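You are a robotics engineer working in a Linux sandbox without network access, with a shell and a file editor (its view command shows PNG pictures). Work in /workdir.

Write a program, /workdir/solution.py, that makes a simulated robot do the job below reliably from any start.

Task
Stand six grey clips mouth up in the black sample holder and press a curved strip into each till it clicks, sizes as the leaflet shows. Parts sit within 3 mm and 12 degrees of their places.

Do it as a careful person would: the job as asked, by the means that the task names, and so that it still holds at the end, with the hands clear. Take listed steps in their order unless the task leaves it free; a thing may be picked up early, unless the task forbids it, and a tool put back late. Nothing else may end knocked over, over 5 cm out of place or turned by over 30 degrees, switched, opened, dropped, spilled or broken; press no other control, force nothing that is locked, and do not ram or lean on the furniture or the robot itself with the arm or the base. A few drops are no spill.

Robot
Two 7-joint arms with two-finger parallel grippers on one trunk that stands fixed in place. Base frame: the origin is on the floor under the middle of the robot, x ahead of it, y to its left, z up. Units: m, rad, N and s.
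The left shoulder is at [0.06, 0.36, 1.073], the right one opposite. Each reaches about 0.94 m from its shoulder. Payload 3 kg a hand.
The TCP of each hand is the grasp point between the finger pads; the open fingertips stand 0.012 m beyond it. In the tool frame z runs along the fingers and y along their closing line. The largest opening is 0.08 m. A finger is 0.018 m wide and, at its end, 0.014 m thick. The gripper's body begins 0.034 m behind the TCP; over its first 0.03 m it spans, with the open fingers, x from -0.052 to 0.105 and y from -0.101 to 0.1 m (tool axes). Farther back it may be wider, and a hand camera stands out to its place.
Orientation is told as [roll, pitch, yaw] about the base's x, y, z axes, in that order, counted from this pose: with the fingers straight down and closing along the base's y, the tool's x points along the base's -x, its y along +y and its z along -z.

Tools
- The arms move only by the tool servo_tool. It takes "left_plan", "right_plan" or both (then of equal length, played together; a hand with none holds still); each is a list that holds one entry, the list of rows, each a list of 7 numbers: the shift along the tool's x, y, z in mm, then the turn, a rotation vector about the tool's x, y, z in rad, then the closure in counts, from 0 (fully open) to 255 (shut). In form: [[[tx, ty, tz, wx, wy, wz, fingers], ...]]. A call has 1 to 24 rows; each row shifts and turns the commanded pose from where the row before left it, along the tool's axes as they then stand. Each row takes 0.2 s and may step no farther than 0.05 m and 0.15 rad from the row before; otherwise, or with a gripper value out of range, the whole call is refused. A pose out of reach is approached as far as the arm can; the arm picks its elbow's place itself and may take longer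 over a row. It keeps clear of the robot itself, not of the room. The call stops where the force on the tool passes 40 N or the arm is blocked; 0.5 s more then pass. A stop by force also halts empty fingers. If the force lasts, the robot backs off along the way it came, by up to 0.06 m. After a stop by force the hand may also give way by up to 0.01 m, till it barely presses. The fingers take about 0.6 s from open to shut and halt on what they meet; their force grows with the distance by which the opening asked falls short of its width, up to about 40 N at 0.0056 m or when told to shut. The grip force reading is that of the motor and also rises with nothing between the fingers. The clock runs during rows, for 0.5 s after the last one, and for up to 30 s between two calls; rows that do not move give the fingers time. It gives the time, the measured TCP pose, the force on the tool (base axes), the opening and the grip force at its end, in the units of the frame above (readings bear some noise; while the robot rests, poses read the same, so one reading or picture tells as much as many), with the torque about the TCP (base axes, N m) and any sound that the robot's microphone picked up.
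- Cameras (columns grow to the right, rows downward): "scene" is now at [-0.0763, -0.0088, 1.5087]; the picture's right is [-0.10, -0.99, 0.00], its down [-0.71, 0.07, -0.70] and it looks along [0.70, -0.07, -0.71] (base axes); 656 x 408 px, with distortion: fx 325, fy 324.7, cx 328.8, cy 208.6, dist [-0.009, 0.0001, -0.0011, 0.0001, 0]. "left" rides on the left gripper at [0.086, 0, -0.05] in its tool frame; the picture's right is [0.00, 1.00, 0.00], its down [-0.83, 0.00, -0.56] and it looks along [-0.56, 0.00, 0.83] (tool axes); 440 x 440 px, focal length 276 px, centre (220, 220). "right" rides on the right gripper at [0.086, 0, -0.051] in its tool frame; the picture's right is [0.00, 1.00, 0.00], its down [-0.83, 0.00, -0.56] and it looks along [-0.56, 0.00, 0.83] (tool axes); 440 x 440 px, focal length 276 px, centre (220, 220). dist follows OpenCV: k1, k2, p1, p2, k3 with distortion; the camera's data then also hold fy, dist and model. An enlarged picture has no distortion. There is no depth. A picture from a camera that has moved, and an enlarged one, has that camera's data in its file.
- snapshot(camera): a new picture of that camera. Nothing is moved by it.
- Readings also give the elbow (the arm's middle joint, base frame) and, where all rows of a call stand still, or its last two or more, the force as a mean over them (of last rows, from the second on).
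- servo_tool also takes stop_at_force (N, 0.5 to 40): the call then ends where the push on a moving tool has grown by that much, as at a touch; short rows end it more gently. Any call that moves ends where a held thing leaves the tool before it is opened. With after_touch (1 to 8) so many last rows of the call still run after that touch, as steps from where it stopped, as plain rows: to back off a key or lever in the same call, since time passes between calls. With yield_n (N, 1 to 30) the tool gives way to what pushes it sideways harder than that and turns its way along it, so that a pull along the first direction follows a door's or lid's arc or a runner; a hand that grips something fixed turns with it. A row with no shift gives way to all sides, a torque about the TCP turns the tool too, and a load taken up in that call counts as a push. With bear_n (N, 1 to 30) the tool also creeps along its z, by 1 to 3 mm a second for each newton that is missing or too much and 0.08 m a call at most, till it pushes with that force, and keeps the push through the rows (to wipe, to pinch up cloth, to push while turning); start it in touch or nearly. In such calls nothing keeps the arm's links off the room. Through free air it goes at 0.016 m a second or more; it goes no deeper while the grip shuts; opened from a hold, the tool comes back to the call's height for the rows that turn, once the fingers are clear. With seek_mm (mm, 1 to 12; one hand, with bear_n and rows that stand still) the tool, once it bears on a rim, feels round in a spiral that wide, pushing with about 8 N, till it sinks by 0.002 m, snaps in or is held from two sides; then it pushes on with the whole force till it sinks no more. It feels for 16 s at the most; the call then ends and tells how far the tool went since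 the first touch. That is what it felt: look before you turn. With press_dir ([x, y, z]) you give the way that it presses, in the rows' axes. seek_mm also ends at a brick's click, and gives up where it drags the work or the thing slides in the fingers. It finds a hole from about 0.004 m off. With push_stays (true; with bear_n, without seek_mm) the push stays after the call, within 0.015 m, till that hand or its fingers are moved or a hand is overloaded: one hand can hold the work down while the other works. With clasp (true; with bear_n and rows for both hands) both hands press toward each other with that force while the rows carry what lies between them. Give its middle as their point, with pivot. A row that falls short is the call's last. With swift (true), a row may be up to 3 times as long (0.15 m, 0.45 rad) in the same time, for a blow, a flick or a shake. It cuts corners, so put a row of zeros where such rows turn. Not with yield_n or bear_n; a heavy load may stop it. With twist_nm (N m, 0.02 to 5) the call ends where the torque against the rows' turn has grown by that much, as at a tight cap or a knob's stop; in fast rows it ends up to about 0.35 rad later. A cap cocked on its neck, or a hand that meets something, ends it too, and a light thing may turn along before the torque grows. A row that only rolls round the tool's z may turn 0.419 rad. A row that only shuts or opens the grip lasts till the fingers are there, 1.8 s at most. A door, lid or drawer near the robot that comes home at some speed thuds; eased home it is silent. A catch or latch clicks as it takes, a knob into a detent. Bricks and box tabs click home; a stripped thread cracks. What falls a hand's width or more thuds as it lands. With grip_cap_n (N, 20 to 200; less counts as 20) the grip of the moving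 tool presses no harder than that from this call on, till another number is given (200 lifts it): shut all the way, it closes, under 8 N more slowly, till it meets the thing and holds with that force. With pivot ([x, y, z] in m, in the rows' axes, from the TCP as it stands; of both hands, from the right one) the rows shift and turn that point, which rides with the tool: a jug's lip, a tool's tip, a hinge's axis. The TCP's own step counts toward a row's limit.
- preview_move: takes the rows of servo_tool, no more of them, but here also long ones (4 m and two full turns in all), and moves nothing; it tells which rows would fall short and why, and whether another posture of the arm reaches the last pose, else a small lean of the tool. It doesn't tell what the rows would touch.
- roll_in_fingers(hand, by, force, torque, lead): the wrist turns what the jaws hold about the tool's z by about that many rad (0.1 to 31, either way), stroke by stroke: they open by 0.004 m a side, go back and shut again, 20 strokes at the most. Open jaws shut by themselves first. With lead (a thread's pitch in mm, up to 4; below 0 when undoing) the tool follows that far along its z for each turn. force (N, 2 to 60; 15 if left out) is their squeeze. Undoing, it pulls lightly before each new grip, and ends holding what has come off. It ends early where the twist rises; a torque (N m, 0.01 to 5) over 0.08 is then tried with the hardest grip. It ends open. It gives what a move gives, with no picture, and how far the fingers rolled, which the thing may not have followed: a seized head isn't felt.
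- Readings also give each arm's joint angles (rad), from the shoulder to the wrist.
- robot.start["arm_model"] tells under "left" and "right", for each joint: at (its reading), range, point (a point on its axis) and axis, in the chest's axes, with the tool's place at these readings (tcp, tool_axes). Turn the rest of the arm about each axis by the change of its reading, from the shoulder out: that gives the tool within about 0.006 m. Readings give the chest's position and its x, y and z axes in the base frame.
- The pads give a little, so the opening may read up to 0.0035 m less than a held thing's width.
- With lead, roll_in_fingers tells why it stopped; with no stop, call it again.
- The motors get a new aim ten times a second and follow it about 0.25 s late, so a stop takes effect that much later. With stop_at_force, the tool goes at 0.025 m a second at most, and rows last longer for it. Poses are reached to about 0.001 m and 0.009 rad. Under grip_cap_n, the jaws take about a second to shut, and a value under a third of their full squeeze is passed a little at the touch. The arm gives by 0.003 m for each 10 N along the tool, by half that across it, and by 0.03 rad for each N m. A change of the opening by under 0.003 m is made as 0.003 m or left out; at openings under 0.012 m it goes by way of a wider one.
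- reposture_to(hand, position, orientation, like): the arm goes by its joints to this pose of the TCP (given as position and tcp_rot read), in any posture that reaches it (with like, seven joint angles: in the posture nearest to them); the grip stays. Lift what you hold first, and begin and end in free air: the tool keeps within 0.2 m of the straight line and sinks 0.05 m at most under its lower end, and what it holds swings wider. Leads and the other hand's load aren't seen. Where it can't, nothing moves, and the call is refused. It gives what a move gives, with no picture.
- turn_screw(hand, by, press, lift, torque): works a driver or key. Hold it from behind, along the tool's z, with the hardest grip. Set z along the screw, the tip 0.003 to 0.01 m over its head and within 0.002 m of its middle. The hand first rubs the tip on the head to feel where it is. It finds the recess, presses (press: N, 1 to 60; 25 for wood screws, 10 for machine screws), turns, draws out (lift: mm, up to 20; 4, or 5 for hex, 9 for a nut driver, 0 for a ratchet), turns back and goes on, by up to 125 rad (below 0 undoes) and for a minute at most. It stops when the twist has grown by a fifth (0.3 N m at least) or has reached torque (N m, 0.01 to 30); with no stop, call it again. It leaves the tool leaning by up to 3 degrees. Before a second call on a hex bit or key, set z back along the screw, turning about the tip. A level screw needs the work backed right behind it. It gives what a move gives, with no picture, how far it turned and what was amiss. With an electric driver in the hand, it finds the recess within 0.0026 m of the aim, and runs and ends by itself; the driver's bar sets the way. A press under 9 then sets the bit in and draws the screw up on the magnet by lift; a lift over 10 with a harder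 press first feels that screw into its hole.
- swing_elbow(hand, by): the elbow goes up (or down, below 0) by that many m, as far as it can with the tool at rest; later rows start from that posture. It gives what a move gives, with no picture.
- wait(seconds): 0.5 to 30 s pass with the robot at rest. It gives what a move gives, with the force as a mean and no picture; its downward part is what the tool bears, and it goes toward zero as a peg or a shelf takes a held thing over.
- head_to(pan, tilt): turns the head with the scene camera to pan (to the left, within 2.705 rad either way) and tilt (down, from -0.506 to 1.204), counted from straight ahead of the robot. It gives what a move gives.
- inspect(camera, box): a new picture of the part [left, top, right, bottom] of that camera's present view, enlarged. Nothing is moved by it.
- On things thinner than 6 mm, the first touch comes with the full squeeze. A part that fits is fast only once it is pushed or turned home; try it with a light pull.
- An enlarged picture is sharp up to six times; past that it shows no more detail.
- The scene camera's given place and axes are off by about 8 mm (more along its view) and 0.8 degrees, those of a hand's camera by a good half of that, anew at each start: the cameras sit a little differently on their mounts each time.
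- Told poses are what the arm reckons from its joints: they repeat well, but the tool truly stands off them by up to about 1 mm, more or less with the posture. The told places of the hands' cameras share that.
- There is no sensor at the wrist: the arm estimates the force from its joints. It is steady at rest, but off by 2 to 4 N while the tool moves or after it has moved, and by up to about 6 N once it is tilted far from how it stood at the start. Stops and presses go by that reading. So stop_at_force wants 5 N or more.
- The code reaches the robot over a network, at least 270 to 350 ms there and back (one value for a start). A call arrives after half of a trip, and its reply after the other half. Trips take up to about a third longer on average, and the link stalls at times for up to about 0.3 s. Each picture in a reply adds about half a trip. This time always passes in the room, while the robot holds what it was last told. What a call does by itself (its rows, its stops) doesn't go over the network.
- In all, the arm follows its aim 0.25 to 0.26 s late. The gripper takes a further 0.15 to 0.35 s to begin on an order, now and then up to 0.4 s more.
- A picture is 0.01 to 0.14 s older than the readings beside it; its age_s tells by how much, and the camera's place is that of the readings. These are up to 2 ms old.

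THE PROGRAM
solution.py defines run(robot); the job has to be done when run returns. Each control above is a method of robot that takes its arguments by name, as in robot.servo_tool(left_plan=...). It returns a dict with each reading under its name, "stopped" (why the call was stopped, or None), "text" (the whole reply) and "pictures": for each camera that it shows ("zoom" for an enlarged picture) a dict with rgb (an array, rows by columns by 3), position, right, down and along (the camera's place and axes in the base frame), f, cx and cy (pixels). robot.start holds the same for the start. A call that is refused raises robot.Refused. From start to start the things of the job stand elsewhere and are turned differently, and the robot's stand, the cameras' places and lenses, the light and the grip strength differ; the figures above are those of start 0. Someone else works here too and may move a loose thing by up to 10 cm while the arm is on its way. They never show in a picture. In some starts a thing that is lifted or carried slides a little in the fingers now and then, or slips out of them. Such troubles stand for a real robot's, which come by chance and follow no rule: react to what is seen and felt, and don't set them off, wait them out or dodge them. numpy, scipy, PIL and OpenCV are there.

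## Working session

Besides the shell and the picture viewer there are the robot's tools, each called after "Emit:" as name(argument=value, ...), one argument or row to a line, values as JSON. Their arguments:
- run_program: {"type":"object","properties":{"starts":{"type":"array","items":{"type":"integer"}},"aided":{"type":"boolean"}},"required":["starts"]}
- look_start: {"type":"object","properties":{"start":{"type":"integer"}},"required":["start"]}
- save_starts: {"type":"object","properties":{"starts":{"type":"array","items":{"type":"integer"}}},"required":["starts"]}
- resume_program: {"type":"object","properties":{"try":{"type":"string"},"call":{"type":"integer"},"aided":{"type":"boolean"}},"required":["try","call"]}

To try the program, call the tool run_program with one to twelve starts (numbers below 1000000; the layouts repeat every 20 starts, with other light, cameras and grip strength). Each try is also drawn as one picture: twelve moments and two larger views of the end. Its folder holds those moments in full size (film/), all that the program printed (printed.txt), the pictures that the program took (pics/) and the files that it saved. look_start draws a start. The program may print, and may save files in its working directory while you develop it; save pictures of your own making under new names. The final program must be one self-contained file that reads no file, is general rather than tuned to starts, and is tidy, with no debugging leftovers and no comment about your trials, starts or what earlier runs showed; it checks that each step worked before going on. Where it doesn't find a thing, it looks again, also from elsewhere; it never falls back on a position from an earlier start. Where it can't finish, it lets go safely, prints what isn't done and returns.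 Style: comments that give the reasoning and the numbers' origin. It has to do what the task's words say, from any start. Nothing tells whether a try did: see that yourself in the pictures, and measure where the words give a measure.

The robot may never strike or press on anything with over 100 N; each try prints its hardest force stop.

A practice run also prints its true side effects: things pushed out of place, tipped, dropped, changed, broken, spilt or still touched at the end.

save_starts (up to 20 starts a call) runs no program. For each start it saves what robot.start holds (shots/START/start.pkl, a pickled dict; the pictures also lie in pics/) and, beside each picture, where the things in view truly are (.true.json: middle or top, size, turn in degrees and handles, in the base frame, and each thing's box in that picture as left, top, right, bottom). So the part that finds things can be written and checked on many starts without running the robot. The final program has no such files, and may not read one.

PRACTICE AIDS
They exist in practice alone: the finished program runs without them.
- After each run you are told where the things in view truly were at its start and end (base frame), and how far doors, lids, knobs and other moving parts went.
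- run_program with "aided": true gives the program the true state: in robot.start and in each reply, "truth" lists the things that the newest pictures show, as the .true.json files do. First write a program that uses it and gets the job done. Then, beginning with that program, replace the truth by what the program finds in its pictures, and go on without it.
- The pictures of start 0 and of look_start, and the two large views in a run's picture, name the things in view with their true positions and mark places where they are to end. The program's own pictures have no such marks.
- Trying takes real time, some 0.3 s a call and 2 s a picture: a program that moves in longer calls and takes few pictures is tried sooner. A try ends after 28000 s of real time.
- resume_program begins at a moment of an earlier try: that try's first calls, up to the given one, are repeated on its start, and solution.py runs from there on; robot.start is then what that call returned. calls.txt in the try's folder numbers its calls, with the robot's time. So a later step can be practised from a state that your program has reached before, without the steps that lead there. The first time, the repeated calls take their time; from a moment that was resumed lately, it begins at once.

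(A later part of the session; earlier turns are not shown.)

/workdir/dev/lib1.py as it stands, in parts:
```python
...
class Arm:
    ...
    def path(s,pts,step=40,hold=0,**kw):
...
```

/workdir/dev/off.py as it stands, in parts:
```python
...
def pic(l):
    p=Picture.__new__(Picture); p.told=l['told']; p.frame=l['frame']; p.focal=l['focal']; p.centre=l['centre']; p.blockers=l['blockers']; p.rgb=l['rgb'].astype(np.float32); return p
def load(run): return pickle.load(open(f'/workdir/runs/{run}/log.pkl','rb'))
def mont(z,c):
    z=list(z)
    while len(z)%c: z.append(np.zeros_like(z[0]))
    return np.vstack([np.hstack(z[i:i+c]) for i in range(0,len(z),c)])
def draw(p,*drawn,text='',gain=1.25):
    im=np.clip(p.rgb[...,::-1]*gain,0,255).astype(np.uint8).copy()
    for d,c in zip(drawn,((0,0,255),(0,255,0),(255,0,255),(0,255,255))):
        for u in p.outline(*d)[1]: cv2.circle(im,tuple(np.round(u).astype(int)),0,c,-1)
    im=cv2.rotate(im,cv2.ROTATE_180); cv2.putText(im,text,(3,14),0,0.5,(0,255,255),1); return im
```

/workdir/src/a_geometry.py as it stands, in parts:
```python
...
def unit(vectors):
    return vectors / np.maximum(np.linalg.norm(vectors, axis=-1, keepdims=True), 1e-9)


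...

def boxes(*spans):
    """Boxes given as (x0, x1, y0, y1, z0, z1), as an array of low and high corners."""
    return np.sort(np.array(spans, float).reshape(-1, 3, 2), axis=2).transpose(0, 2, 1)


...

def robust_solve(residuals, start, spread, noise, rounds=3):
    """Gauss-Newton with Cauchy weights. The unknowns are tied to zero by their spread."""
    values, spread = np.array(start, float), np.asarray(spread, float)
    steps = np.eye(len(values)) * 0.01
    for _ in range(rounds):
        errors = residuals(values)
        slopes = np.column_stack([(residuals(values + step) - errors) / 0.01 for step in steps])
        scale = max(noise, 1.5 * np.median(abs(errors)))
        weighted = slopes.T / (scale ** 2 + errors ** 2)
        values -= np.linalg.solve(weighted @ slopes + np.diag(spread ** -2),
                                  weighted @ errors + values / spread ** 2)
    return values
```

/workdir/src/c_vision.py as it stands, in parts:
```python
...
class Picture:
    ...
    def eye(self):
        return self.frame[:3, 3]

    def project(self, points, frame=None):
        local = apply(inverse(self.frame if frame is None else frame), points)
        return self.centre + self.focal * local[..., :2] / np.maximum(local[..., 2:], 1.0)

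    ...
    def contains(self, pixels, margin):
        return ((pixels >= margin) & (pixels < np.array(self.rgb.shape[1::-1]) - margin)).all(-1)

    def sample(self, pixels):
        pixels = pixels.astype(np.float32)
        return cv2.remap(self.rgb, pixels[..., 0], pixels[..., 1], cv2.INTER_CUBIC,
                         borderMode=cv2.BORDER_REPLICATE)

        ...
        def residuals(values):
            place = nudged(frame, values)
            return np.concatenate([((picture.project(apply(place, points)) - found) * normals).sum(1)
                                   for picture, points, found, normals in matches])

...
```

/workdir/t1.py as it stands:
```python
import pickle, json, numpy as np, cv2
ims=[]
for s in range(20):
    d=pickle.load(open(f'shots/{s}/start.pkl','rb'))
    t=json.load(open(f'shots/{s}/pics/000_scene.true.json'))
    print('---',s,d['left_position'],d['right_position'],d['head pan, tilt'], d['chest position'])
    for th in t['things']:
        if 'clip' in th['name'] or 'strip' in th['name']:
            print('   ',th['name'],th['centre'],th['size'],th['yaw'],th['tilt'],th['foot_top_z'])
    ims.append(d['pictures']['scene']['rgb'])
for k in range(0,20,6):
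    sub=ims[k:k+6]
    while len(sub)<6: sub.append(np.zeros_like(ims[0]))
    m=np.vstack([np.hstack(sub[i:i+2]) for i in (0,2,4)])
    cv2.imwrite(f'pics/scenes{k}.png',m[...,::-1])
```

```bash
cd /workdir && cat dev/dbg.py dev/off.py dev/show.py dev/e9.py dev/e10.py dev/m13.py dev/t1.py
```

```text
import pickle
LOG=[]
OUT=open('out.txt','w')
np.set_printoptions(suppress=True,linewidth=200,precision=2)
def say(*a): print(*a,file=OUT,flush=True)
def keep(name,pic,*drawn,**kw):
    LOG.append(dict(name=name,rgb=pic.rgb.astype(np.uint8),told=pic.told,frame=pic.frame,focal=pic.focal,centre=pic.centre,blockers=pic.blockers,
        drawn=[pic.outline(*d)[1] for d in drawn],**kw)); return pic
def save(): pickle.dump(LOG,open('log.pkl','wb'))
def extra(r): return [l for l in r['text'].split('\n') if ':' not in l or l.split(':')[0] not in r or 'ound' in l or 'click' in l]
import glob,pickle,sys
for f in sorted(glob.glob('/workdir/src/[a-y]_*.py')): exec(compile(open(f).read(),f,'exec'))
np.set_printoptions(suppress=True,linewidth=200,precision=2)
def pic(l):
    p=Picture.__new__(Picture); p.told=l['told']; p.frame=l['frame']; p.focal=l['focal']; p.centre=l['centre']; p.blockers=l['blockers']; p.rgb=l['rgb'].astype(np.float32); return p
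def load(run): return pickle.load(open(f'/workdir/runs/{run}/log.pkl','rb'))
def mont(z,c):
    z=list(z)
    while len(z)%c: z.append(np.zeros_like(z[0]))
    return np.vstack([np.hstack(z[i:i+c]) for i in range(0,len(z),c)])
def draw(p,*drawn,text='',gain=1.25):
    im=np.clip(p.rgb[...,::-1]*gain,0,255).astype(np.uint8).copy()
    for d,c in zip(drawn,((0,0,255),(0,255,0),(255,0,255),(0,255,255))):
        for u in p.outline(*d)[1]: cv2.circle(im,tuple(np.round(u).astype(int)),0,c,-1)
    im=cv2.rotate(im,cv2.ROTATE_180); cv2.putText(im,text,(3,14),0,0.5,(0,255,255),1); return im
import sys,pickle; sys.path.insert(0,'/workdir/dev')
from vis0 import *
L=pickle.load(open(sys.argv[1]+'/log.pkl','rb')); L=[l for l in L if 'rgb' in l]
cols=int(sys.argv[2]); sel=[s for s in sys.argv[3:] if s!='-n']
ims=[]
for i,l in enumerate(L):
    if sel and not any((s==str(i)) or (':' in s and int(s.split(':')[0])<=i<int(s.split(':')[1])) or s==l['name'] for s in sel): continue
    im=np.clip(l['rgb'][...,::-1]*1.25,0,255).astype(np.uint8).copy()
    if '-n' not in sys.argv:
        for d,c in zip(l['drawn'],((0,0,255),(0,255,0),(255,0,255),(0,255,255))):
            for u in d: cv2.circle(im,tuple(np.round(u).astype(int)),0,c,-1)
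    im=cv2.rotate(im,cv2.ROTATE_180)
    im=cv2.resize(im,(440,440)) if im.shape[:2]!=(440,440) else im.copy()
    cv2.putText(im,f"{i} {l['name']}",(3,14),0,0.5,(0,255,255),1); ims.append(im)
print(len(L),len(ims))
cv2.imwrite('/workdir/pics/m.png',mont(ims[:24],cols))
def run(robot):
    try: go(robot)
    finally: save()
def go(robot):
    A=Arm(robot,'right'); L=Arm(robot,'left')
    A.mount=np.r_[-0.63,-3.66,3.76,np.degrees([-.0049,.0011,-.0002])]
    L.move([400,400,1050])
    def st(t): say(t,A.reply['time'],A.tool[:3,3],tool_angles(A.tool,0),round(A.opening,1),A.force,(A.reply['stopped'] or '')[:70],extra(A.reply))
    A.move([680,-200,880],[0,0,0])
    C=np.array([615.3,-60.5,740]); S=pose([710.2,-108.9,748])
    A.set_opening(24)
    A.move(C+[0,0,60],[55,0,0]); A.move(C+[0,0,19.5],step=10)
    A.set_opening(0,grip_cap_n=40); st('shut')
    held=pose([0,0,19.5],turn(y=180)@turn(z=-90))
    A.move(C+[0,0,50],step=20)
    A.move(S[:3,3]+[0,0,42],[0,0,0],step=20); A.move(S[:3,3]+[0,0,28],step=10)
    for k in range(3):
        p=A.close_up(S[:3,3]+[0,0,11],15)
        c=search(CLIP,[A.tool@held],p,3)[0][1]; c=fit(CLIP,A.tool@held,[p],[1,1,1,3,1,1],guess=c)
        b=[(c,CLIP.solid)]
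        s=search(SOCKET,[S],p,3,b)[0][1]; s=fit(SOCKET,S,[p],[2,2,1,.3,.3,.3],blockers=b,guess=s)
        keep('over',p,(CLIP,c),(SOCKET,s,b))
        say('clip',difference(A.tool@held,c),support(CLIP,c,[p]),'socket',difference(S,s),support(SOCKET,s,[p],b))
        e=(s[:3,3]-c[:3,3])*[1,1,0]; say('err',e)
        if np.linalg.norm(e)<.6: break
        A.shift(e)
    A.shift([0,0,-12],step=2,stop_at_force=6); st('down')
    A.set_opening(22); A.move(S[:3,3]+[0,0,40],step=10)
    seat=S@pose(rotation=turn(z=-90))
    p=A.close_up(S[:3,3]+[0,0,8],12); b=[(S,SOCKET.solid)]
    c=fit(CLIP,seat,[p],[1,1,1,3,2,3],blockers=b,guess=search(CLIP,[seat],p,3,b)[0][1]); keep('in',p,(CLIP,c,b)); say('seated',difference(seat,c),support(CLIP,c,[p],b))
    T=np.array([808,-145,774.]); strip=STRIPS[0]
    A.move([710,-145,820]); A.move(T+[0,0,40],[0,3,0]);  A.move(T,step=10)
    A.set_opening(0,grip_cap_n=40); st('shut')
    held=inverse(A.tool)@pose([805,A.tool[1,3],746],turn(y=3))
    A.move(T+[0,0,30],step=10)
    A.move(S[:3,3]+[0,0,60],[0,0,0],step=20)
    def err(): return mouth-apply(A.tool@held,[0,0,0])
    mouth=S[:3,3]+[0,0,13.2]
    A.shift(err()+[0,0,9],step=10)
    p=A.close_up(S[:3,3]+[0,0,18],17)
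    t=fit(strip,A.tool@held,[p],[3,2,.05,1,.1,1],guess=search(strip,[A.tool@held],p,3)[0][1])
    c=fit(CLIP,seat,[p],[1,1,1,3,2,3],blockers=b,guess=search(CLIP,[seat],p,3,b)[0][1])
    keep('look',p,(strip,t),(CLIP,c,b)); say('strip',difference(A.tool@held,t),'clip',difference(seat,c))
    held=inverse(A.tool)@t; mouth=apply(c,[0,0,13.2])
    A.shift(err()+[.6,0,2],step=5)
    for k in range(8):
        e=err(); say('err',e,A.position)
        if abs(e[1])<.22 and abs(e[0]+.6)<.6: break
        if abs(e[1])>.75 or k%2: A.shift([round(e[0]+.6),np.sign(e[1])*(abs(e[1])>.22),0])
        else:
            p0=A.position+[round(e[0]+.6),0,0]; A.follow([(p0+[0,2*np.sign(e[1]),0],A.angles),(p0,A.angles)],step=1)
    keep('aligned',A.close_up(S[:3,3]+[0,0,16],15))
    A.shift([0,0,e[2]-2],step=1,stop_at_force=6); st('enter'); say('err',err())
    A.shift([-1,0,0],step=1); st('side'); say('err',err())
    keep('side',A.close_up(S[:3,3]+[0,0,16],15))
    A.shift([0,0,-13],step=1,stop_at_force=6); st('down'); say('err',err())
    if err()[2]<6: return
    for k in range(14):
        A.shift([0,0,-1],step=1); st('press'); say('err',err(),{k:v for k,v in A.reply.items() if k not in ('text','pictures') and not k.startswith(('left','right'))})
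        if A.force[2]>30: break
    keep('pressed',A.close_up(S[:3,3]+[0,0,16],15))
    A.move(A.tool[:3,3]*[0,0,1]+A.position*[1,1,0]); st('eased')
    A.shift([0,0,2],step=1); st('pull'); keep('pull',A.close_up(S[:3,3]+[0,0,16],15))
    A.shift([0,0,-2],step=1); st('back')
    A.set_opening(20); st('open'); A.shift([0,0,20]); keep('end',A.close_up(S[:3,3]+[0,0,16],25))
def run(robot):
    try: go(robot)
    finally: save()
def view(A,P,d,yaw,pitch):
    R=tool_pose([0,0,0],[yaw,pitch,0]); c=R@A.camera
    A.move(np.array(P)-c[:3,3]-c[:3,2]*d,[yaw,pitch,0],step=45)
def go(robot):
    A=Arm(robot,'right'); L=Arm(robot,'left')
    LOG.append(dict(name='truth',truth=robot.start['truth'],camera=A.camera))
    L.move([400,420,1050],step=45)
    T=robot.start['truth']; T=T['things'] if isinstance(T,dict) else T
    s=[t['centre'] for t in T if t['name']=='long sample strip']
    O=np.array([s[0][0]*1000-825,max(c[1] for c in s)*1000+110,0]); O=np.round(O/50)*50; say(O,len(s))
    LOG.append(dict(name='O',O=O))
    def k(n,p): keep(n,p,tool=A.tool,opening=A.opening); LOG[-1]['truth']=None
    view(A,O+[700,-265,740],400,0,10); k('over',A.snapshot())
    H=O+[700,-200,748]
    for yaw,pitch,d,dy in ((0,0,170,70),(0,25,170,-70),(0,-20,200,0),(-60,10,170,0),(60,10,170,0),(120,20,170,0),(175,30,170,0),(60,10,170,-70)):
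        view(A,H+[0,dy,0],d,yaw,pitch); k('H',A.close_up(H+[0,dy,0],45))
    A.move(O+[660,-420,830],[0,0,0])
    for w in (14,50,30):
        A.set_opening(w); 
        k('F',A.close_up(apply(A.tool,[0,0,8]),w/2+22))
    A.set_opening(80)
    for y in (-490,-350,-210,-70):
        A.move(O+[670,y,940],[0,8,0],step=45)
        k('S',A.close_up(O+[625,y,740],85)); k('S',A.close_up(O+[770,y,740],85))
    r=robot.snapshot(camera='scene'); LOG.append(dict(name='truth',truth=r['truth']))
exec(open('/workdir/dev/off.py').read())
res=pickle.load(open('dev/cal14.pkl','rb'))
class Lines:
    def __init__(s,segs,sp=.5):
        P=[];T=[]
        for a,b in np.array(segs,float):
            n=int(np.linalg.norm(b-a)/sp)+1; P.append(np.linspace(a,b,n)); T.append(np.tile(unit(b-a),(n,1)))
        s.points=np.vstack(P); s.tangents=np.vstack(T)
    def edges(s,eye): return s.points,s.tangents
def pads(w,yb=9.55,zb=10.3,zt=-4.9):
    h=w/2
    return Lines([seg for s in(-1,1) for seg in (((9,s*(h+yb),-4),(9,s*(h+yb),9)),((9,s*(h+1.5),zb),(9,s*(h+13),zb)))])
D=[]
for s in (2,3,4,5,8,12,13,15,18,19):
    L=load(f'014_start{s}'); v=res[s]; row=[]
    for l in [l for l in L if l['name'] in('F','over')]:
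        p=pic(l); p.blockers=[]; T=l['tool']; sh=pads(l['opening'])
        r=search(sh,[pose([0,0,dz])@T for dz in np.arange(-10,10.1,1)],p,14,shrink=1 if l['name']=='over' else 2)
        F=fit(sh,T,[p],[6,6,6,.3,.3,.3],guess=r[0][1],reaches=(4,3,2,2))
        cam=T@inverse(F)@p.told
        # where the holder calibration puts the fingers
        d=difference(T,nudged(p.told,v[:6])@inverse(p.told)@F); row.append(d)
        print(s,l['opening'],round(r[0][0],2),round(support(sh,F,[p]),2),d)
    D.append(row)
print(np.mean(D,0),np.std(D,0))
import json,glob
for s in range(20):
    T={}
    for f in glob.glob(f'shots/{s}/pics/*.true.json'):
        for t in json.load(open(f))['things']:
            T[(t['name'],tuple(t['centre']))]=t
    L=[t for t in T.values() if t['name']=='long sample strip']
    ox=round(L[0]['centre'][0]*1000-825) if L else None
    ys=sorted(round(t['centre'][1]*1000) for t in L)
    oy=ys[-1]+110 if len(ys)==2 else None
    print(s,ox,oy,end=': ')
    for t in T.values():
        if 'clip' in t['name']:
            c=t['centre']; print(f"({c[0]*1000-ox:.0f},{c[1]*1000-(oy or 0):.0f},{c[2]*1000:.0f} y{t['yaw']:.0f} t{t['tilt']})",end=' ')
    print()
```

```bash
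cd /workdir && python3 dev/t1.py; python3 -c "
import json
d=json.load(open('start0/pics/000_scene.true.json')) if __import__('os').path.exists('start0/pics/000_scene.true.json') else json.load(open('shots/0/pics/000_scene.true.json'))
for t in d['things']: print(t)
print({k:v for k,v in d.items() if k!='things'})
"; ls shots/0/pics; cat dev/m16.py | head -60
```

```text
0 0 0: (615,-61,747 y-35 t0) (778,-183,747 y175 t0) (770,-330,747 y154 t0) (723,-235,755 y146 t0) (599,-30,747 y-23 t0) (577,-65,747 y138 t0) 
1 -100 100: (708,-406,747 y47 t0) (782,-233,747 y25 t0) (581,-299,747 y143 t0) (767,-352,747 y-56 t0) (780,-54,747 y-153 t0) (648,-211,747 y-151 t0) 
2 -50 50: (629,-31,747 y180 t0) (625,-367,747 y-142 t0) (761,-421,747 y24 t0) (741,-107,742 y-90 t90) (741,-189,742 y74 t90) (764,-210,747 y38 t0) 
3 0 100: (760,-211,747 y128 t0) (742,-70,747 y104 t0) (588,-242,747 y-149 t0) (637,-57,747 y-107 t0) (664,-352,747 y-57 t0) (800,-340,747 y100 t0) 
4 -100 100: (569,-45,747 y71 t0) (757,-92,747 y92 t0) (568,-244,747 y-61 t0) (694,-422,747 y-75 t0) (755,-359,747 y-169 t0) (723,-78,748 y27 t74) 
5 -150 100: (770,-187,747 y-73 t0) (725,-257,755 y78 t0) (754,-39,747 y-5 t0) (725,-204,755 y147 t0) (792,-413,747 y100 t0) (578,-91,747 y79 t0) 
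6 -150 50: (734,-409,747 y78 t0) (739,-239,742 y-104 t90) (765,-163,747 y-50 t0) (758,-326,747 y-39 t0) (578,-252,747 y-51 t0) (656,-249,747 y69 t0) 
7 -100 0: (753,-100,747 y-78 t0) (710,-17,747 y109 t0) (650,-56,747 y74 t0) (744,-361,747 y-179 t0) (765,-173,747 y-155 t0) (755,-265,747 y34 t0) 
8 -150 100: (691,-385,747 y-68 t0) (749,-201,747 y-76 t0) (720,-95,755 y178 t0) (793,-330,747 y-172 t0) (656,-394,747 y-69 t0) (712,-233,755 y169 t0) 
9 -50 50: (774,-73,747 y-109 t0) (735,-199,747 y108 t0) (730,-17,747 y53 t0) (599,-281,742 y99 t90) (662,-241,747 y-165 t0) (779,-259,747 y-161 t0) 
10 -100 100: (667,-88,747 y9 t0) (576,-45,747 y-165 t0) (771,-63,747 y142 t0) (681,-33,747 y-158 t0) (741,-280,747 y-16 t0) (758,-137,747 y61 t0) 
11 -100 100: (760,-60,747 y-18 t0) (664,-53,747 y-14 t0) (739,-383,747 y161 t0) (594,-261,747 y174 t0) (590,-71,747 y-64 t0) (586,-118,747 y-61 t0) 
12 -150 100: (676,-53,747 y32 t0) (766,-136,747 y-66 t0) (766,-244,747 y-55 t0) (697,-213,755 y-102 t0) (752,-370,747 y31 t0) 
13 -100 100: (746,-265,747 y-142 t0) (712,-406,747 y-36 t0) (816,-67,747 y-176 t0) (783,-75,747 y-163 t0) (656,-167,747 y-89 t0) 
14 -50 100: (650,-205,742 y87 t90) (626,-45,747 y-13 t0) (602,-408,747 y49 t0) (583,-191,747 y17 t0) (760,-16,747 y-95 t0) (651,-339,747 y132 t0) 
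15 -50 50: (729,-73,744 y-163 t86) (701,-236,755 y-44 t0) (627,-47,747 y-40 t0) (676,-462,747 y-180 t0) (664,-325,747 y-41 t0) (775,-58,747 y-157 t0) 
16 -150 100: (757,-224,747 y106 t0) (667,-186,747 y165 t0) (772,-109,747 y-110 t0) (777,-36,747 y-161 t0) (709,-94,755 y169 t0) (624,-41,747 y92 t0) 
17 0 0: (765,-247,747 y-64 t0) (652,-30,747 y157 t0) (653,-316,747 y74 t0) (699,-18,747 y56 t0) (762,-282,747 y-6 t0) (766,-104,747 y152 t0) 
18 -150 100: (725,-114,755 y-55 t0) (740,-233,742 y104 t90) (767,-353,747 y114 t0) (648,-299,747 y-68 t0) (613,-374,747 y5 t0) (692,-104,755 y29 t0) 
19 -100 100: (712,-324,750 y-42 t91) (722,-423,747 y-67 t0) (751,-110,747 y-139 t0) (677,-32,747 y28 t0) (670,-310,742 y94 t90) (625,-351,747 y-60 t0) 
{'name': 'upright grey clip', 'centre': [0.615, -0.061, 0.747], 'size': [0.014, 0.004, 0.014], 'yaw': -35.0, 'tilt': 0, 'foot_top_z': [0.74, 0.754]}
{'name': 'upright grey clip', 'centre': [0.778, -0.183, 0.747], 'size': [0.014, 0.004, 0.014], 'yaw': 175.0, 'tilt': 0, 'foot_top_z': [0.74, 0.754]}
{'name': 'upright grey clip', 'centre': [0.77, -0.33, 0.747], 'size': [0.014, 0.004, 0.014], 'yaw': 154.0, 'tilt': 0, 'foot_top_z': [0.74, 0.754]}
{'name': 'upright grey clip', 'centre': [0.723, -0.235, 0.755], 'size': [0.014, 0.004, 0.014], 'yaw': 146.0, 'tilt': 0, 'foot_top_z': [0.748, 0.762]}
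{'name': 'upright grey clip', 'centre': [0.599, -0.03, 0.747], 'size': [0.014, 0.004, 0.014], 'yaw': -23.0, 'tilt': 0, 'foot_top_z': [0.74, 0.754]}
{'name': 'upright grey clip', 'centre': [0.577, -0.065, 0.747], 'size': [0.014, 0.004, 0.014], 'yaw': 138.0, 'tilt': 0, 'foot_top_z': [0.74, 0.754]}
{'name': 'short sample strip', 'centre': [0.812, -0.254, 0.762], 'size': [0.007, 0.014, 0.033], 'yaw': -90.0, 'tilt': 3, 'foot_top_z': [0.745, 0.779]}
{'name': 'short sample strip', 'centre': [0.812, -0.146, 0.762], 'size': [0.007, 0.014, 0.033], 'yaw': -90.0, 'tilt': 3, 'foot_top_z': [0.745, 0.779]}
{'name': 'medium sample strip', 'centre': [0.817, -0.29, 0.765], 'size': [0.007, 0.024, 0.04], 'yaw': -90.0, 'tilt': 3, 'foot_top_z': [0.745, 0.786], 'box': [378, 170, 381, 181]}
{'name': 'medium sample strip', 'centre': [0.817, -0.182, 0.765], 'size': [0.007, 0.024, 0.04], 'yaw': -90.0, 'tilt': 3, 'foot_top_z': [0.745, 0.786], 'box': [349, 171, 351, 183]}
{'name': 'long sample strip', 'centre': [0.825, -0.11, 0.768], 'size': [0.007, 0.039, 0.047], 'yaw': -90.0, 'tilt': 3, 'foot_top_z': [0.744, 0.793], 'box': [328, 169, 331, 184]}
{'name': 'long sample strip', 'centre': [0.825, -0.218, 0.768], 'size': [0.007, 0.039, 0.047], 'yaw': -90.0, 'tilt': 3, 'foot_top_z': [0.744, 0.793], 'box': [358, 167, 361, 182]}
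{'name': 'white sample box right lid wing', 'centre': [0.48, 0.152, 0.741], 'handles': [[0.466, 0.141, 0.741]], 'moves': 'turns', 'axis': [0.0, 1.0, 0.0], 'pivot': [0.498, 0.155, 0.741], 'now': 0.0, 'shut_open': [90.0, 0.0], 'box': [226, 260, 275, 274]}
{'name': 'white sample box lid', 'centre': [0.595, 0.155, 0.741], 'moves': 'turns', 'axis': [-1.0, 0.0, 0.0], 'pivot': [0.595, 0.232, 0.741], 'now': 0.0, 'shut_open': [90.0, 0.0], 'box': [224, 212, 278, 264]}
{'name': 'white sample box lid flap', 'centre': [0.595, 0.059, 0.741], 'handles': [[0.595, 0.047, 0.741]], 'moves': 'turns', 'axis': [-1.0, 0.0, 0.0], 'pivot': [0.595, 0.079, 0.741], 'now': 0.0, 'shut_open': [90.0, 0.0], 'box': [277, 214, 291, 258]}
{'name': 'white sample box right back ear', 'centre': [0.47, 0.256, 0.741], 'handles': [[0.474, 0.236, 0.741]], 'moves': 'turns', 'axis': [-1.0, 0.0, 0.0], 'pivot': [0.469, 0.283, 0.741], 'now': 0.0, 'shut_open': [90.0, 0.0], 'box': [203, 266, 225, 281]}
{'time_s': 0.0}
000_left.json
000_left.png
000_left.true.json
000_right.json
000_right.png
000_right.true.json
000_scene.json
000_scene.png
000_scene.true.json
exec(open('/workdir/dev/off.py').read())
L=load('015_start0'); ims=[]
for l,ax,R in zip(L,(1,1,0,0),(120,45,120,45)):
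    p=pic(l); u=np.linspace(-R,R,800); v=np.linspace(-R,R,800)-(50 if R>100 else 10); U,V=np.meshgrid(u,v)
    P=np.zeros(U.shape+(3,)); P[...,ax]=U; P[...,2]=V
    im=np.clip(p.sample(p.project(apply(l['tool'],P)))[...,::-1]*1.2,0,255).astype(np.uint8).copy()
    st=20 if R>100 else 10
    for k in range(-200,200,st):
        i=int((k-u[0])/(u[1]-u[0])); j=int((k-v[0])/(u[1]-u[0]))
        if 0<=i<800: im[::5,i]=(0,0,255); cv2.putText(im,str(k),(i+2,12),0,.4,(0,0,255))
        if 0<=j<800: im[j,::5]=(0,0,255); cv2.putText(im,str(k),(2,j-2),0,.4,(0,0,255))
    ims.append(im)
cv2.imwrite('pics/m.png',mont(ims,2))
```

View /workdir/start0/pics/000_scene.png

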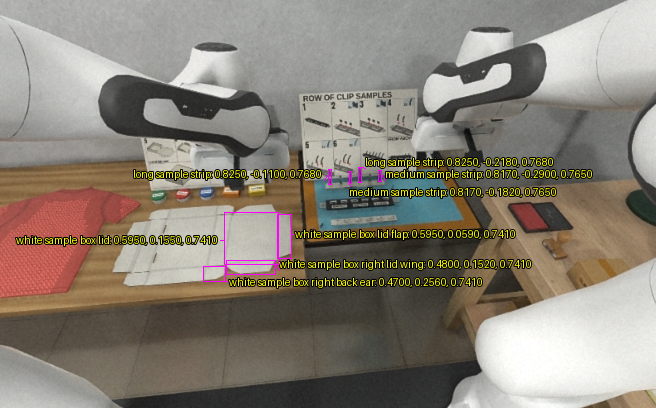

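```bash
cd /workdir && cat > dev/v1.py <<'EOF'
exec(open('/workdir/dev/off.py').read())
L=load('014_start18')
ims=[draw(pic(l),text=l['name']) for l in L if l['name'] in('over','S')]
print([i.shape for i in ims])
cv2.imwrite('pics/m.png',mont([cv2.resize(i,(440,440)) for i in ims],3))
EOF
python3 dev/v1.py
```

```text
[(440, 440, 3), (440, 440, 3), (440, 440, 3), (440, 440, 3), (440, 440, 3), (440, 440, 3), (440, 440, 3), (440, 440, 3), (440, 440, 3)]
```

View /workdir/pics/m.png

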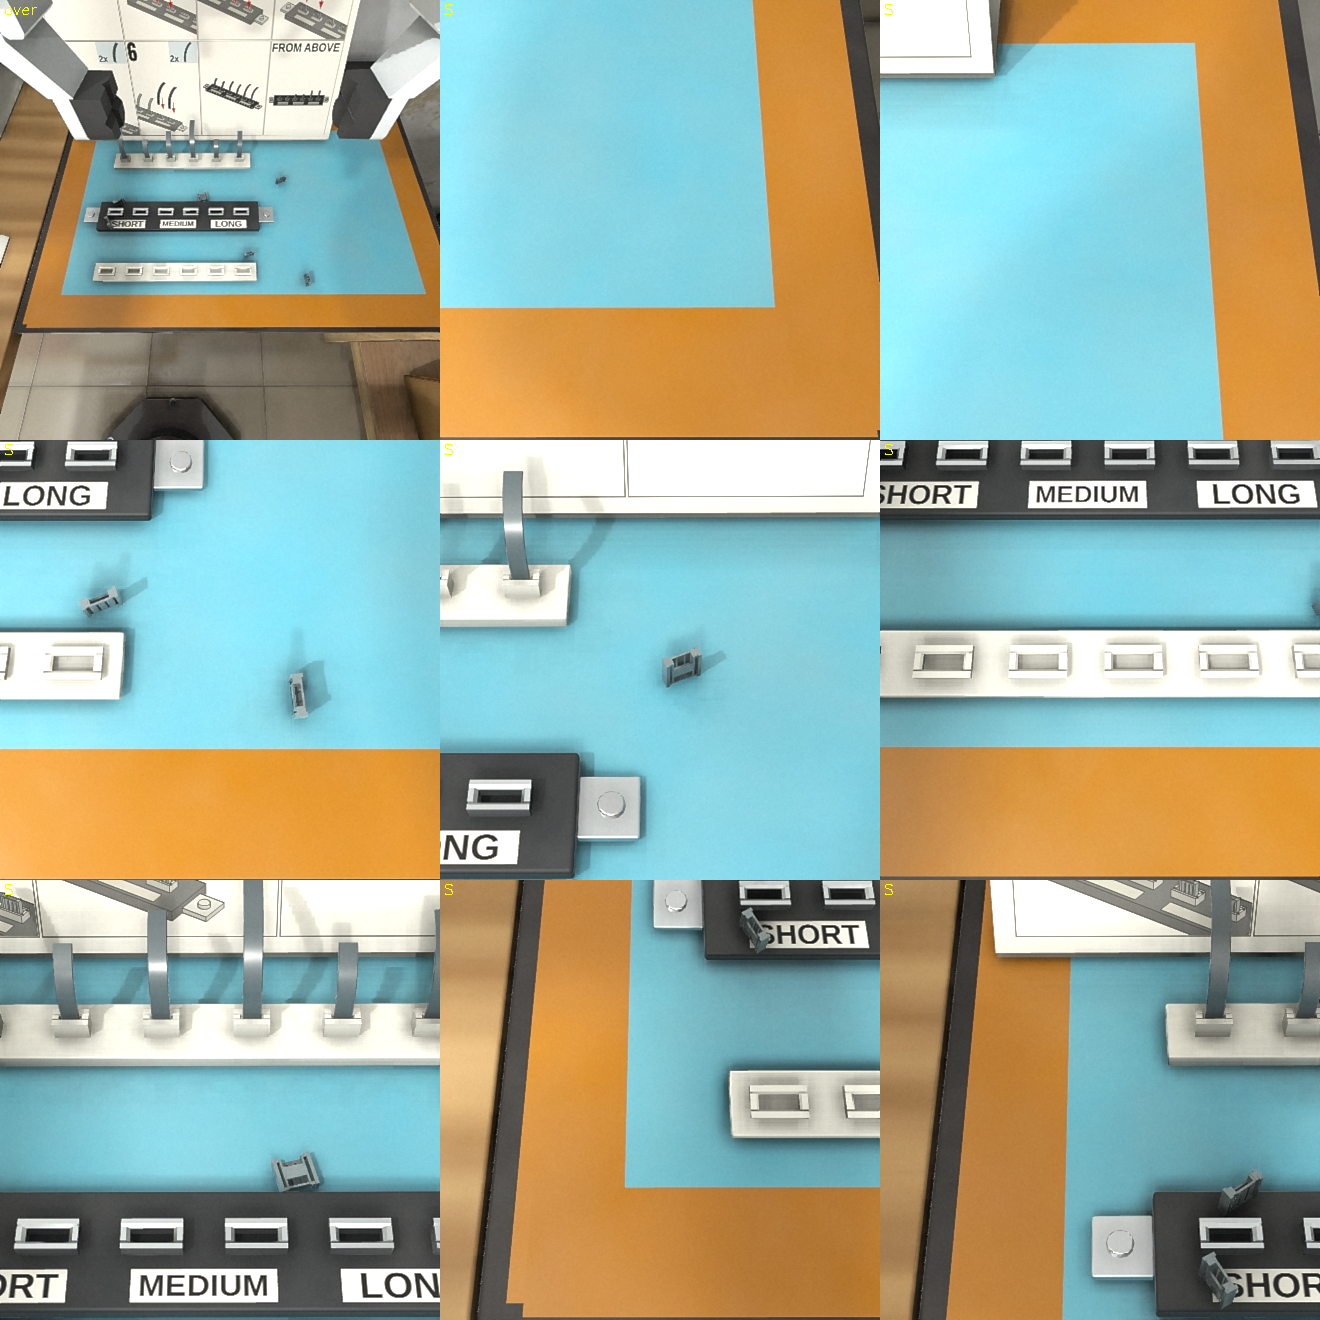

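```bash
cd /workdir && mkdir -p old && cp -r src old/src1 && python3 - <<'EOF'
s=open('src/a_geometry.py').read()
a=s.index('def boxes(*spans):'); b=s.index('def robust_solve')
new='''def robust_solve(residuals, start, spread, noise, rounds=3):
    """Gauss-Newton with Cauchy weights. The unknowns are tied to zero by their spread."""
    values, spread = np.array(start, float), np.asarray(spread, float)
    steps = np.eye(len(values)) * 0.01
    for _ in range(rounds):
        errors = residuals(values)
        slopes = np.column_stack([(residuals(values + step) - errors) / 0.01 for step in steps])
        scale = max(noise, 1.5 * np.median(abs(errors)))
        weighted = slopes.T / (scale ** 2 + errors ** 2)
        values -= np.linalg.solve(weighted @ slopes + np.diag(spread ** -2),
                                  weighted @ errors + values / spread ** 2)
    return values


# ---------------------------------------------------------------------------
# Solids: arrays of boxes, each box as its middle and three half edges
# ---------------------------------------------------------------------------

def boxes(*spans):
    """The solid of boxes that span (x0, x1, y0, y1, z0, z1)."""
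    limits = np.array(spans, float).reshape(-1, 3, 2)
    halves = abs(limits[..., 1] - limits[..., 0]) / 2
    return np.concatenate([limits.mean(2)[:, None], halves[:, :, None] * np.eye(3)], axis=1)


NOTHING = boxes()


def placed(frame, solid):
    moved = solid @ frame[:3, :3].T
    moved[:, 0] += frame[:3, 3]
    return moved


def grown(solid, margin):
    return np.concatenate([solid[:, :1], solid[:, 1:] + margin * unit(solid[:, 1:])], axis=1)


def box_coordinates(points, solid):
    """Each point in each box's own measure, which runs from -1 to 1 inside the box."""
    scaled = solid[:, 1:] / (solid[:, 1:] ** 2).sum(2, keepdims=True)
    return (points @ scaled.reshape(-1, 3).T).reshape(len(points), len(solid), 3) \\
        - (scaled * solid[:, :1]).sum(2)


def inside(points, solid):
    return (abs(box_coordinates(points, solid)) < 1).all(2).any(1)


def in_sight(points, eye, solid):
    """Which points are seen from the eye past the solid (the slab test)."""
    start = box_coordinates(points, solid)
    way = box_coordinates(eye[None], solid) - start
    slowness = 1 / np.where(abs(way) < 1e-9, 1e-9, way)
    centre, half = -start * slowness, abs(slowness)
    crossed = np.minimum((centre + half).min(2), 1) - np.maximum((centre - half).max(2), 0)
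    return (crossed * np.linalg.norm(eye - points, axis=1)[:, None] < 0.03).all(1)


def clearance(one, other, enough=12.0):
    """The least gap between two solids, up to enough, by their separating axes; it errs on the low side."""
    apart = abs(one[:, None, 0] - other[:, 0]) - abs(one[:, None, 1:]).sum(2) - abs(other[:, 1:]).sum(1)
    near, close = np.nonzero(apart.max(2) < enough)
    a, b = one[near], other[close]
    crossed = np.cross(a[:, 1:, None], b[:, None, 1:]).reshape(-1, 9, 3)
    axes = unit(np.concatenate([a[:, 1:], b[:, 1:], crossed], axis=1))
    spans = abs(np.concatenate([a[:, :1] - b[:, :1], a[:, 1:], b[:, 1:]], axis=1) @ axes.transpose(0, 2, 1))
    return (spans[:, 0] - spans[:, 1:].sum(1)).max(1).min(initial=enough)


'''
open('src/a_geometry.py','w').write(s[:a]+new)
EOF
cat > src/b_shapes.py <<'EOF'
# ---------------------------------------------------------------------------
# The things' shapes, measured in enlarged pictures from several sides
# ---------------------------------------------------------------------------

class Shape:
    """Points and tangents along a thing's edges, and the solid that it fills."""

    def __init__(self, points, tangents, solid=NOTHING):
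        self.points, self.tangents, self.solid, self.hull = points, tangents, solid, solid
        self.middle = (points.min(0) + points.max(0)) / 2
        self.radius = np.linalg.norm(points - self.middle, axis=1).max()

    def edges(self, eye):
        seen = in_sight(self.points, eye, self.solid)
        return self.points[seen], self.tangents[seen]


def along_lines(lines, spacing):
    """Points and tangents along the (start, end) lines."""
    points, tangents = [], []
    for start, end in np.array(lines, float):
        count = max(1, int(np.linalg.norm(end - start) / spacing))
        points.append(start + np.outer((np.arange(count) + 0.5) / count, end - start))
        tangents.append(np.tile(unit(end - start), (count, 1)))
    return np.vstack(points), np.vstack(tangents)


def box_shape(spacing, *spans):
    """The shape of boxes put together. An edge shows where one or three quarters round it are filled."""
    solid, signs = boxes(*spans), list(itertools.product((-1, 1), repeat=2))
    lines = []
    for box, axis, (a, b) in itertools.product(solid, range(3), signs):
        half, second, third = np.roll(box[1:], axis, axis=0)
        lines.append(box[0] + a * second + b * third + [-half, half])
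    points, tangents = along_lines(lines, spacing)
    filled = sum(inside(points + 0.07 * (a * np.roll(tangents, 1, 1) + b * np.roll(tangents, 2, 1)), solid)
                 for a, b in signs)
    return Shape(points[filled % 2 == 1], tangents[filled % 2 == 1], solid)


class StripShape(Shape):
    """A straight foot and an arc. The origin is at the foot's end, z runs up it, the arc bends to +x."""

    WIDTH, THICKNESS, STRAIGHT, BEVEL = 7.4, 1.2, 12.0, 0.3

    def __init__(self, name, bend_radius, sweep):
        self.name, self.bend_radius = name, bend_radius
        self.length = self.STRAIGHT + bend_radius * np.radians(sweep)
        middle, tangent, normal = self.profile((np.arange(8) + 0.5) / 8 * self.length)
        across = np.tile([0, self.WIDTH / 2, 0], (8, 1))
        super().__init__(np.vstack([middle + across, middle - across]), np.vstack([tangent, tangent]),
                         np.stack([middle, normal * self.THICKNESS / 2, across, tangent * self.length / 16], 1))

    def profile(self, lengths):
        """The middle line's points, tangents and outward normals at lengths from the foot."""
        bend = np.maximum(lengths - self.STRAIGHT, 0) / self.bend_radius
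        sin, cos, zero = np.sin(bend), np.cos(bend), np.zeros_like(bend)
        rise = np.minimum(lengths, self.STRAIGHT) + self.bend_radius * sin
        return np.c_[self.bend_radius * (1 - cos), zero, rise], np.c_[sin, zero, cos], np.c_[-cos, zero, sin]

    def edges(self, eye):
        """The outline from the eye: the outermost corners of each cross section and of both ends."""
        half_width, half_thick, across = self.WIDTH / 2, self.THICKNESS / 2, np.array([0.0, 1.0, 0.0])
        middle, tangent, normal = self.profile(np.arange(0.6, self.length - 0.5, 0.5))
        corners = np.array([(a * (half_width - cut), b * (half_thick - self.BEVEL + cut))
                            for a in (-1, 1) for b in (-1, 1) for cut in (0, self.BEVEL)])
        section = corners[None, :, :1] * across + corners[None, :, 1:] * normal[:, None]
        sideways = np.einsum('ijk,ik->ij', section, np.cross(tangent, eye - middle))
        rows = np.arange(len(middle))
        points = [middle + section[rows, pick(sideways, axis=1)] for pick in (np.argmin, np.argmax)]
        tangents = [tangent, tangent]
        for end, way, face, outward in zip(*self.profile(np.array([0, self.length])), (-1, 1)):
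            side = -np.sign((eye - end) @ face) * np.sign((eye - end) @ way * outward)
            points.append(end + side * half_thick * face + np.outer(np.linspace(-2.8, 2.8, 16), across))
            tangents.append(np.tile(across, (16, 1)))
        return np.vstack(points), np.vstack(tangents)


def mirrored(*spans):
    return [span for x0, x1, *rest in spans for span in ((x0, x1, *rest), (-x1, -x0, *rest))]


# The clip: x along its length, z from foot to mouth, the slotted face towards -y.
CLIP_SIZE = np.array([14.4, 4.4, 13.9])
CLIP = box_shape(
    0.5,
    *mirrored((5.87, 7.2, -2.2, 2.2, 0, 13.9),           # end posts
              (3.85, 4.6, -1.72, 1.72, 0.46, 13.26),     # guides of the strip
              (4.6, 5.87, -1.63, 1.63, 0.09, 1.35),      # bridges between them
              (4.6, 5.87, -1.63, 1.63, 12.38, 13.64),
              (2.17, 3.85, -1.72, -0.95, 1.85, 11.87)),  # outer ribs
    (-1.23, 1.23, -1.72, -0.95, 1.85, 11.87),            # middle rib
    (-3.85, 3.85, -1.72, -0.95, 11.87, 13.11),           # bars over and under the slots
    (-3.85, 3.85, -1.72, -0.95, 1.37, 1.85),
    (-3.85, 3.85, -1.72, 1.72, 0.57, 1.37),              # floor
    (-3.85, 3.85, 0.95, 1.72, 4.62, 9.68))               # band across the back
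CLIP.name, CLIP.hull = 'clip', boxes((-7.2, 7.2, -2.2, 2.2, 0, 13.9))
STRIPS = [StripShape('short strip', 22.5, 66), StripShape('medium strip', 27.7, 80),
          StripShape('long strip', 33.8, 98)]

# Holder and racks: the origin is on top of the plate amid the row of six, y runs along the row.
ROW = 90.0 - 36.0 * np.arange(6)
HOLDER_LENGTH, HOLDER_HEIGHT, RACK_HEIGHT, SOCKET_HEIGHT = 232.0, 8.0, 6.0, 5.8
SOCKETS = [(-5.6, 5.6, y - 10.6, y + 10.6, 0, SOCKET_HEIGHT) for y in ROW]
SOCKET = box_shape(0.7, (-5.6, 5.6, -10.6, 10.6, 0, SOCKET_HEIGHT))
HOLDER = box_shape(2.0, (-25.5, 19.5, -116, 116, -HOLDER_HEIGHT, 0), *SOCKETS,
                   (-12, 12, 116, 139, -HOLDER_HEIGHT, -4), (-12, 12, -139, -116, -HOLDER_HEIGHT, -4))
HOLDER.hull = np.vstack([HOLDER.solid, boxes((-4.7, 4.7, 124, 134, -4, 0), (-4.7, 4.7, -134, -124, -4, 0))])
CLIP_RACK = box_shape(2.0, (-12, 12, -108, 108, -RACK_HEIGHT, 0), *SOCKETS)
STRIP_RACK = box_shape(2.0, (-14, 14, -108.5, 108.5, -RACK_HEIGHT, 0),
                       *[(-4, 4, y - 7.3, y + 7.3, 0, 7) for y in ROW])


EOF
cat > dev/v2.py <<'EOF'
exec(open('/workdir/dev/off.py').read())
ims=[]
for s in (2,3,4,5,8,12,13,15,18,19):
    L=load(f'014_start{s}'); O=L[1]['O']
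    over=[l for l in L if l['name']=='over'][0]['rgb'].astype(np.float32)
    hsv=cv2.cvtColor(over.astype(np.uint8),cv2.COLOR_RGB2HSV)
    p=pic([l for l in L if l['name']=='over'][0])
    rack=p.sample(p.project(O+np.array([[[625+dx,-200+y,746] for y in np.arange(-100,100,3.)] for dx in (-9,9)])))
    white=np.median(rack.reshape(-1,3),0)
    def col(pts):
        c=np.median(p.sample(p.project(O+np.array([pts],float))).reshape(-1,3),0); l=np.log(c/white); return np.r_[l[1]-l[0],l[2]-l[1],l.mean()]
    print(s,white,'mat',col([[x,-450,740] for x in range(620,800,5)]),'orange',col([[575,y,740] for y in range(-450,-150,5)]),'holder',col([[724,y,748] for y in range(-300,-100,5)]))
    T=L[0]['truth']; T=T['things'] if isinstance(T,dict) else T
    out=[]
    for t in T:
        if 'clip' not in t['name']: continue
        c=np.array(t['centre'])*1000
        for l in L:
            if l['name']!='S': continue
            q=pic(l); u=q.project(c)
            if q.contains(u,15):
                g=np.mgrid[-3:4,-3:4].T.reshape(1,-1,2)+u; v=np.log(np.maximum(q.sample(g).mean((0,1)),1)/white); out.append(np.r_[v[1]-v[0],v[2]-v[1],v.mean()]); break
    print('   clips',*out)
EOF
sed -i 's/^def pic(l):/def pic(l):\n    l=dict(l); l["blockers"]=l["blockers"] if isinstance(l["blockers"],np.ndarray) else NOTHING/' dev/off.py; python3 dev/v2.py
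```

```text
2 [120.21 127.7  123.91] mat [ 0.43  0.12 -0.07] orange [-0.5  -1.01 -0.46] holder [ 0.2   0.09 -1.  ]
   clips [-0.23 -0.17 -0.75] [ 0.39  0.12 -0.49] [ 0.28  0.09 -0.35] [ 0.03  0.04 -0.01] [ 0.04  0.04 -0.15] [ 0.13  0.07 -0.21]
3 [170.65 181.36 181.92] mat [ 0.5   0.13 -0.36] orange [-0.42 -0.97 -0.76] holder [ 0.04  0.07 -1.28]
   clips [ 0.3   0.11 -0.95] [ 0.24  0.11 -0.86] [-0.1  -0.08 -0.61] [ 0.27  0.11 -0.49] [ 0.25  0.11 -0.7 ] [ 0.22  0.1  -0.87]
4 [168.27 162.14 150.25] mat [ 0.49  0.13 -0.28] orange [-0.43 -0.99 -0.76] holder [-0.01  0.06 -1.26]
   clips [-0.33 -0.45 -1.27] [ 0.16  0.07 -0.74] [-0.4  -0.75 -1.  ] [ 0.15  0.08 -0.31] [ 0.36  0.12 -0.35] [ 0.06  0.04 -0.46]
5 [150.72 153.72 149.37] mat [ 0.46  0.11 -0.33] orange [-0.44 -1.03 -0.68] holder [ 0.2   0.09 -1.23]
   clips [ 0.23  0.09 -0.61] [ 0.06  0.04 -0.33] [-0.41 -0.65 -0.89] [ 0.17  0.07 -1.09] [ 0.18  0.07 -0.53] [-0.12 -0.09 -0.58]
8 [ 85.51 103.97 114.1 ] mat [0.24 0.01 0.13] orange [-0.64 -1.12 -0.19] holder [ 0.02 -0.03 -0.85]
   clips [ 0.25  0.01 -0.15] [ 0.04 -0.04  0.09] [-0.13 -0.08 -0.34] [-0.11 -0.09 -0.37] [ 0.28  0.01 -0.17] [-0.16 -0.09 -0.21]
12 [67.57 99.91 97.13] mat [0.06 0.09 0.04] orange [-0.84 -1.1  -0.3 ] holder [-0.4   0.   -0.43]
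   clips [-0.82 -0.82 -0.12] [ 0.05  0.07 -0.1 ] [0.05 0.08 0.01] [-0.42 -0.05  0.29] [0.07 0.08 0.25]
13 [176.19 168.9  151.39] mat [ 0.49  0.12 -0.36] orange [-0.43 -0.97 -0.75] holder [ 0.02 -0.14 -1.66]
   clips [ 0.22  0.06 -0.79] [ 0.46  0.13 -0.75] [ 0.41  0.1  -0.74] [ 0.24  0.09 -0.84] [ 0.3   0.09 -0.89]
15 [177.61 176.56 162.79] mat [ 0.49  0.12 -0.44] orange [-0.44 -1.05 -0.88] holder [-0.    0.03 -1.37]
   clips [ 0.11  0.03 -0.97] [ 0.06  0.03 -0.97] [-0.4  -0.7  -1.32] [ 0.34  0.1  -0.6 ] [ 0.45  0.12 -0.63] [ 0.4   0.11 -0.69]
18 [110.65 124.01 123.77] mat [0.38 0.07 0.04] orange [-0.53 -1.02 -0.3 ] holder [ 0.18  0.06 -0.74]
   clips [ 0.27  0.06 -0.4 ] [ 0.02  0.01 -0.2 ] [0.2  0.04 0.11] [0.28 0.07 0.09] [0.35 0.07 0.04] [-0.04 -0.01 -0.98]
19 [183.89 183.29 171.37] mat [ 0.51  0.13 -0.38] orange [-0.42 -1.   -0.8 ] holder [ 0.27  0.08 -1.54]
   clips [ 0.08  0.04 -0.28] [ 0.18  0.07 -0.43] [ 0.46  0.12 -0.55] [-0.32 -0.43 -1.13] [ 0.1   0.04 -0.55] [ 0.36  0.11 -0.56]
```

```bash
cd /workdir && cat > dev/v3.py <<'EOF'
exec(open('/workdir/dev/off.py').read())
ims=[]
for s in (2,8,12,13,18,19):
    L=load(f'014_start{s}')
    l=[l for l in L if l['name']=='F'][1]
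    p=pic(l); T=l['tool']; h=l['opening']/2
    sh=Shape(*along_lines([seg for s in(-1,1) for seg in (((9,s*(h+9.55),-4),(9,s*(h+9.55),9)),((9,s*(h+1.5),10.3),(9,s*(h+13),10.3)))],.5))
    ims.append(cv2.resize(draw(p,(sh,T),text=str(s)),(600,600)))
cv2.imwrite('pics/m.png',mont(ims,3))
EOF
python3 dev/v3.py
```

```text
(no output)
```

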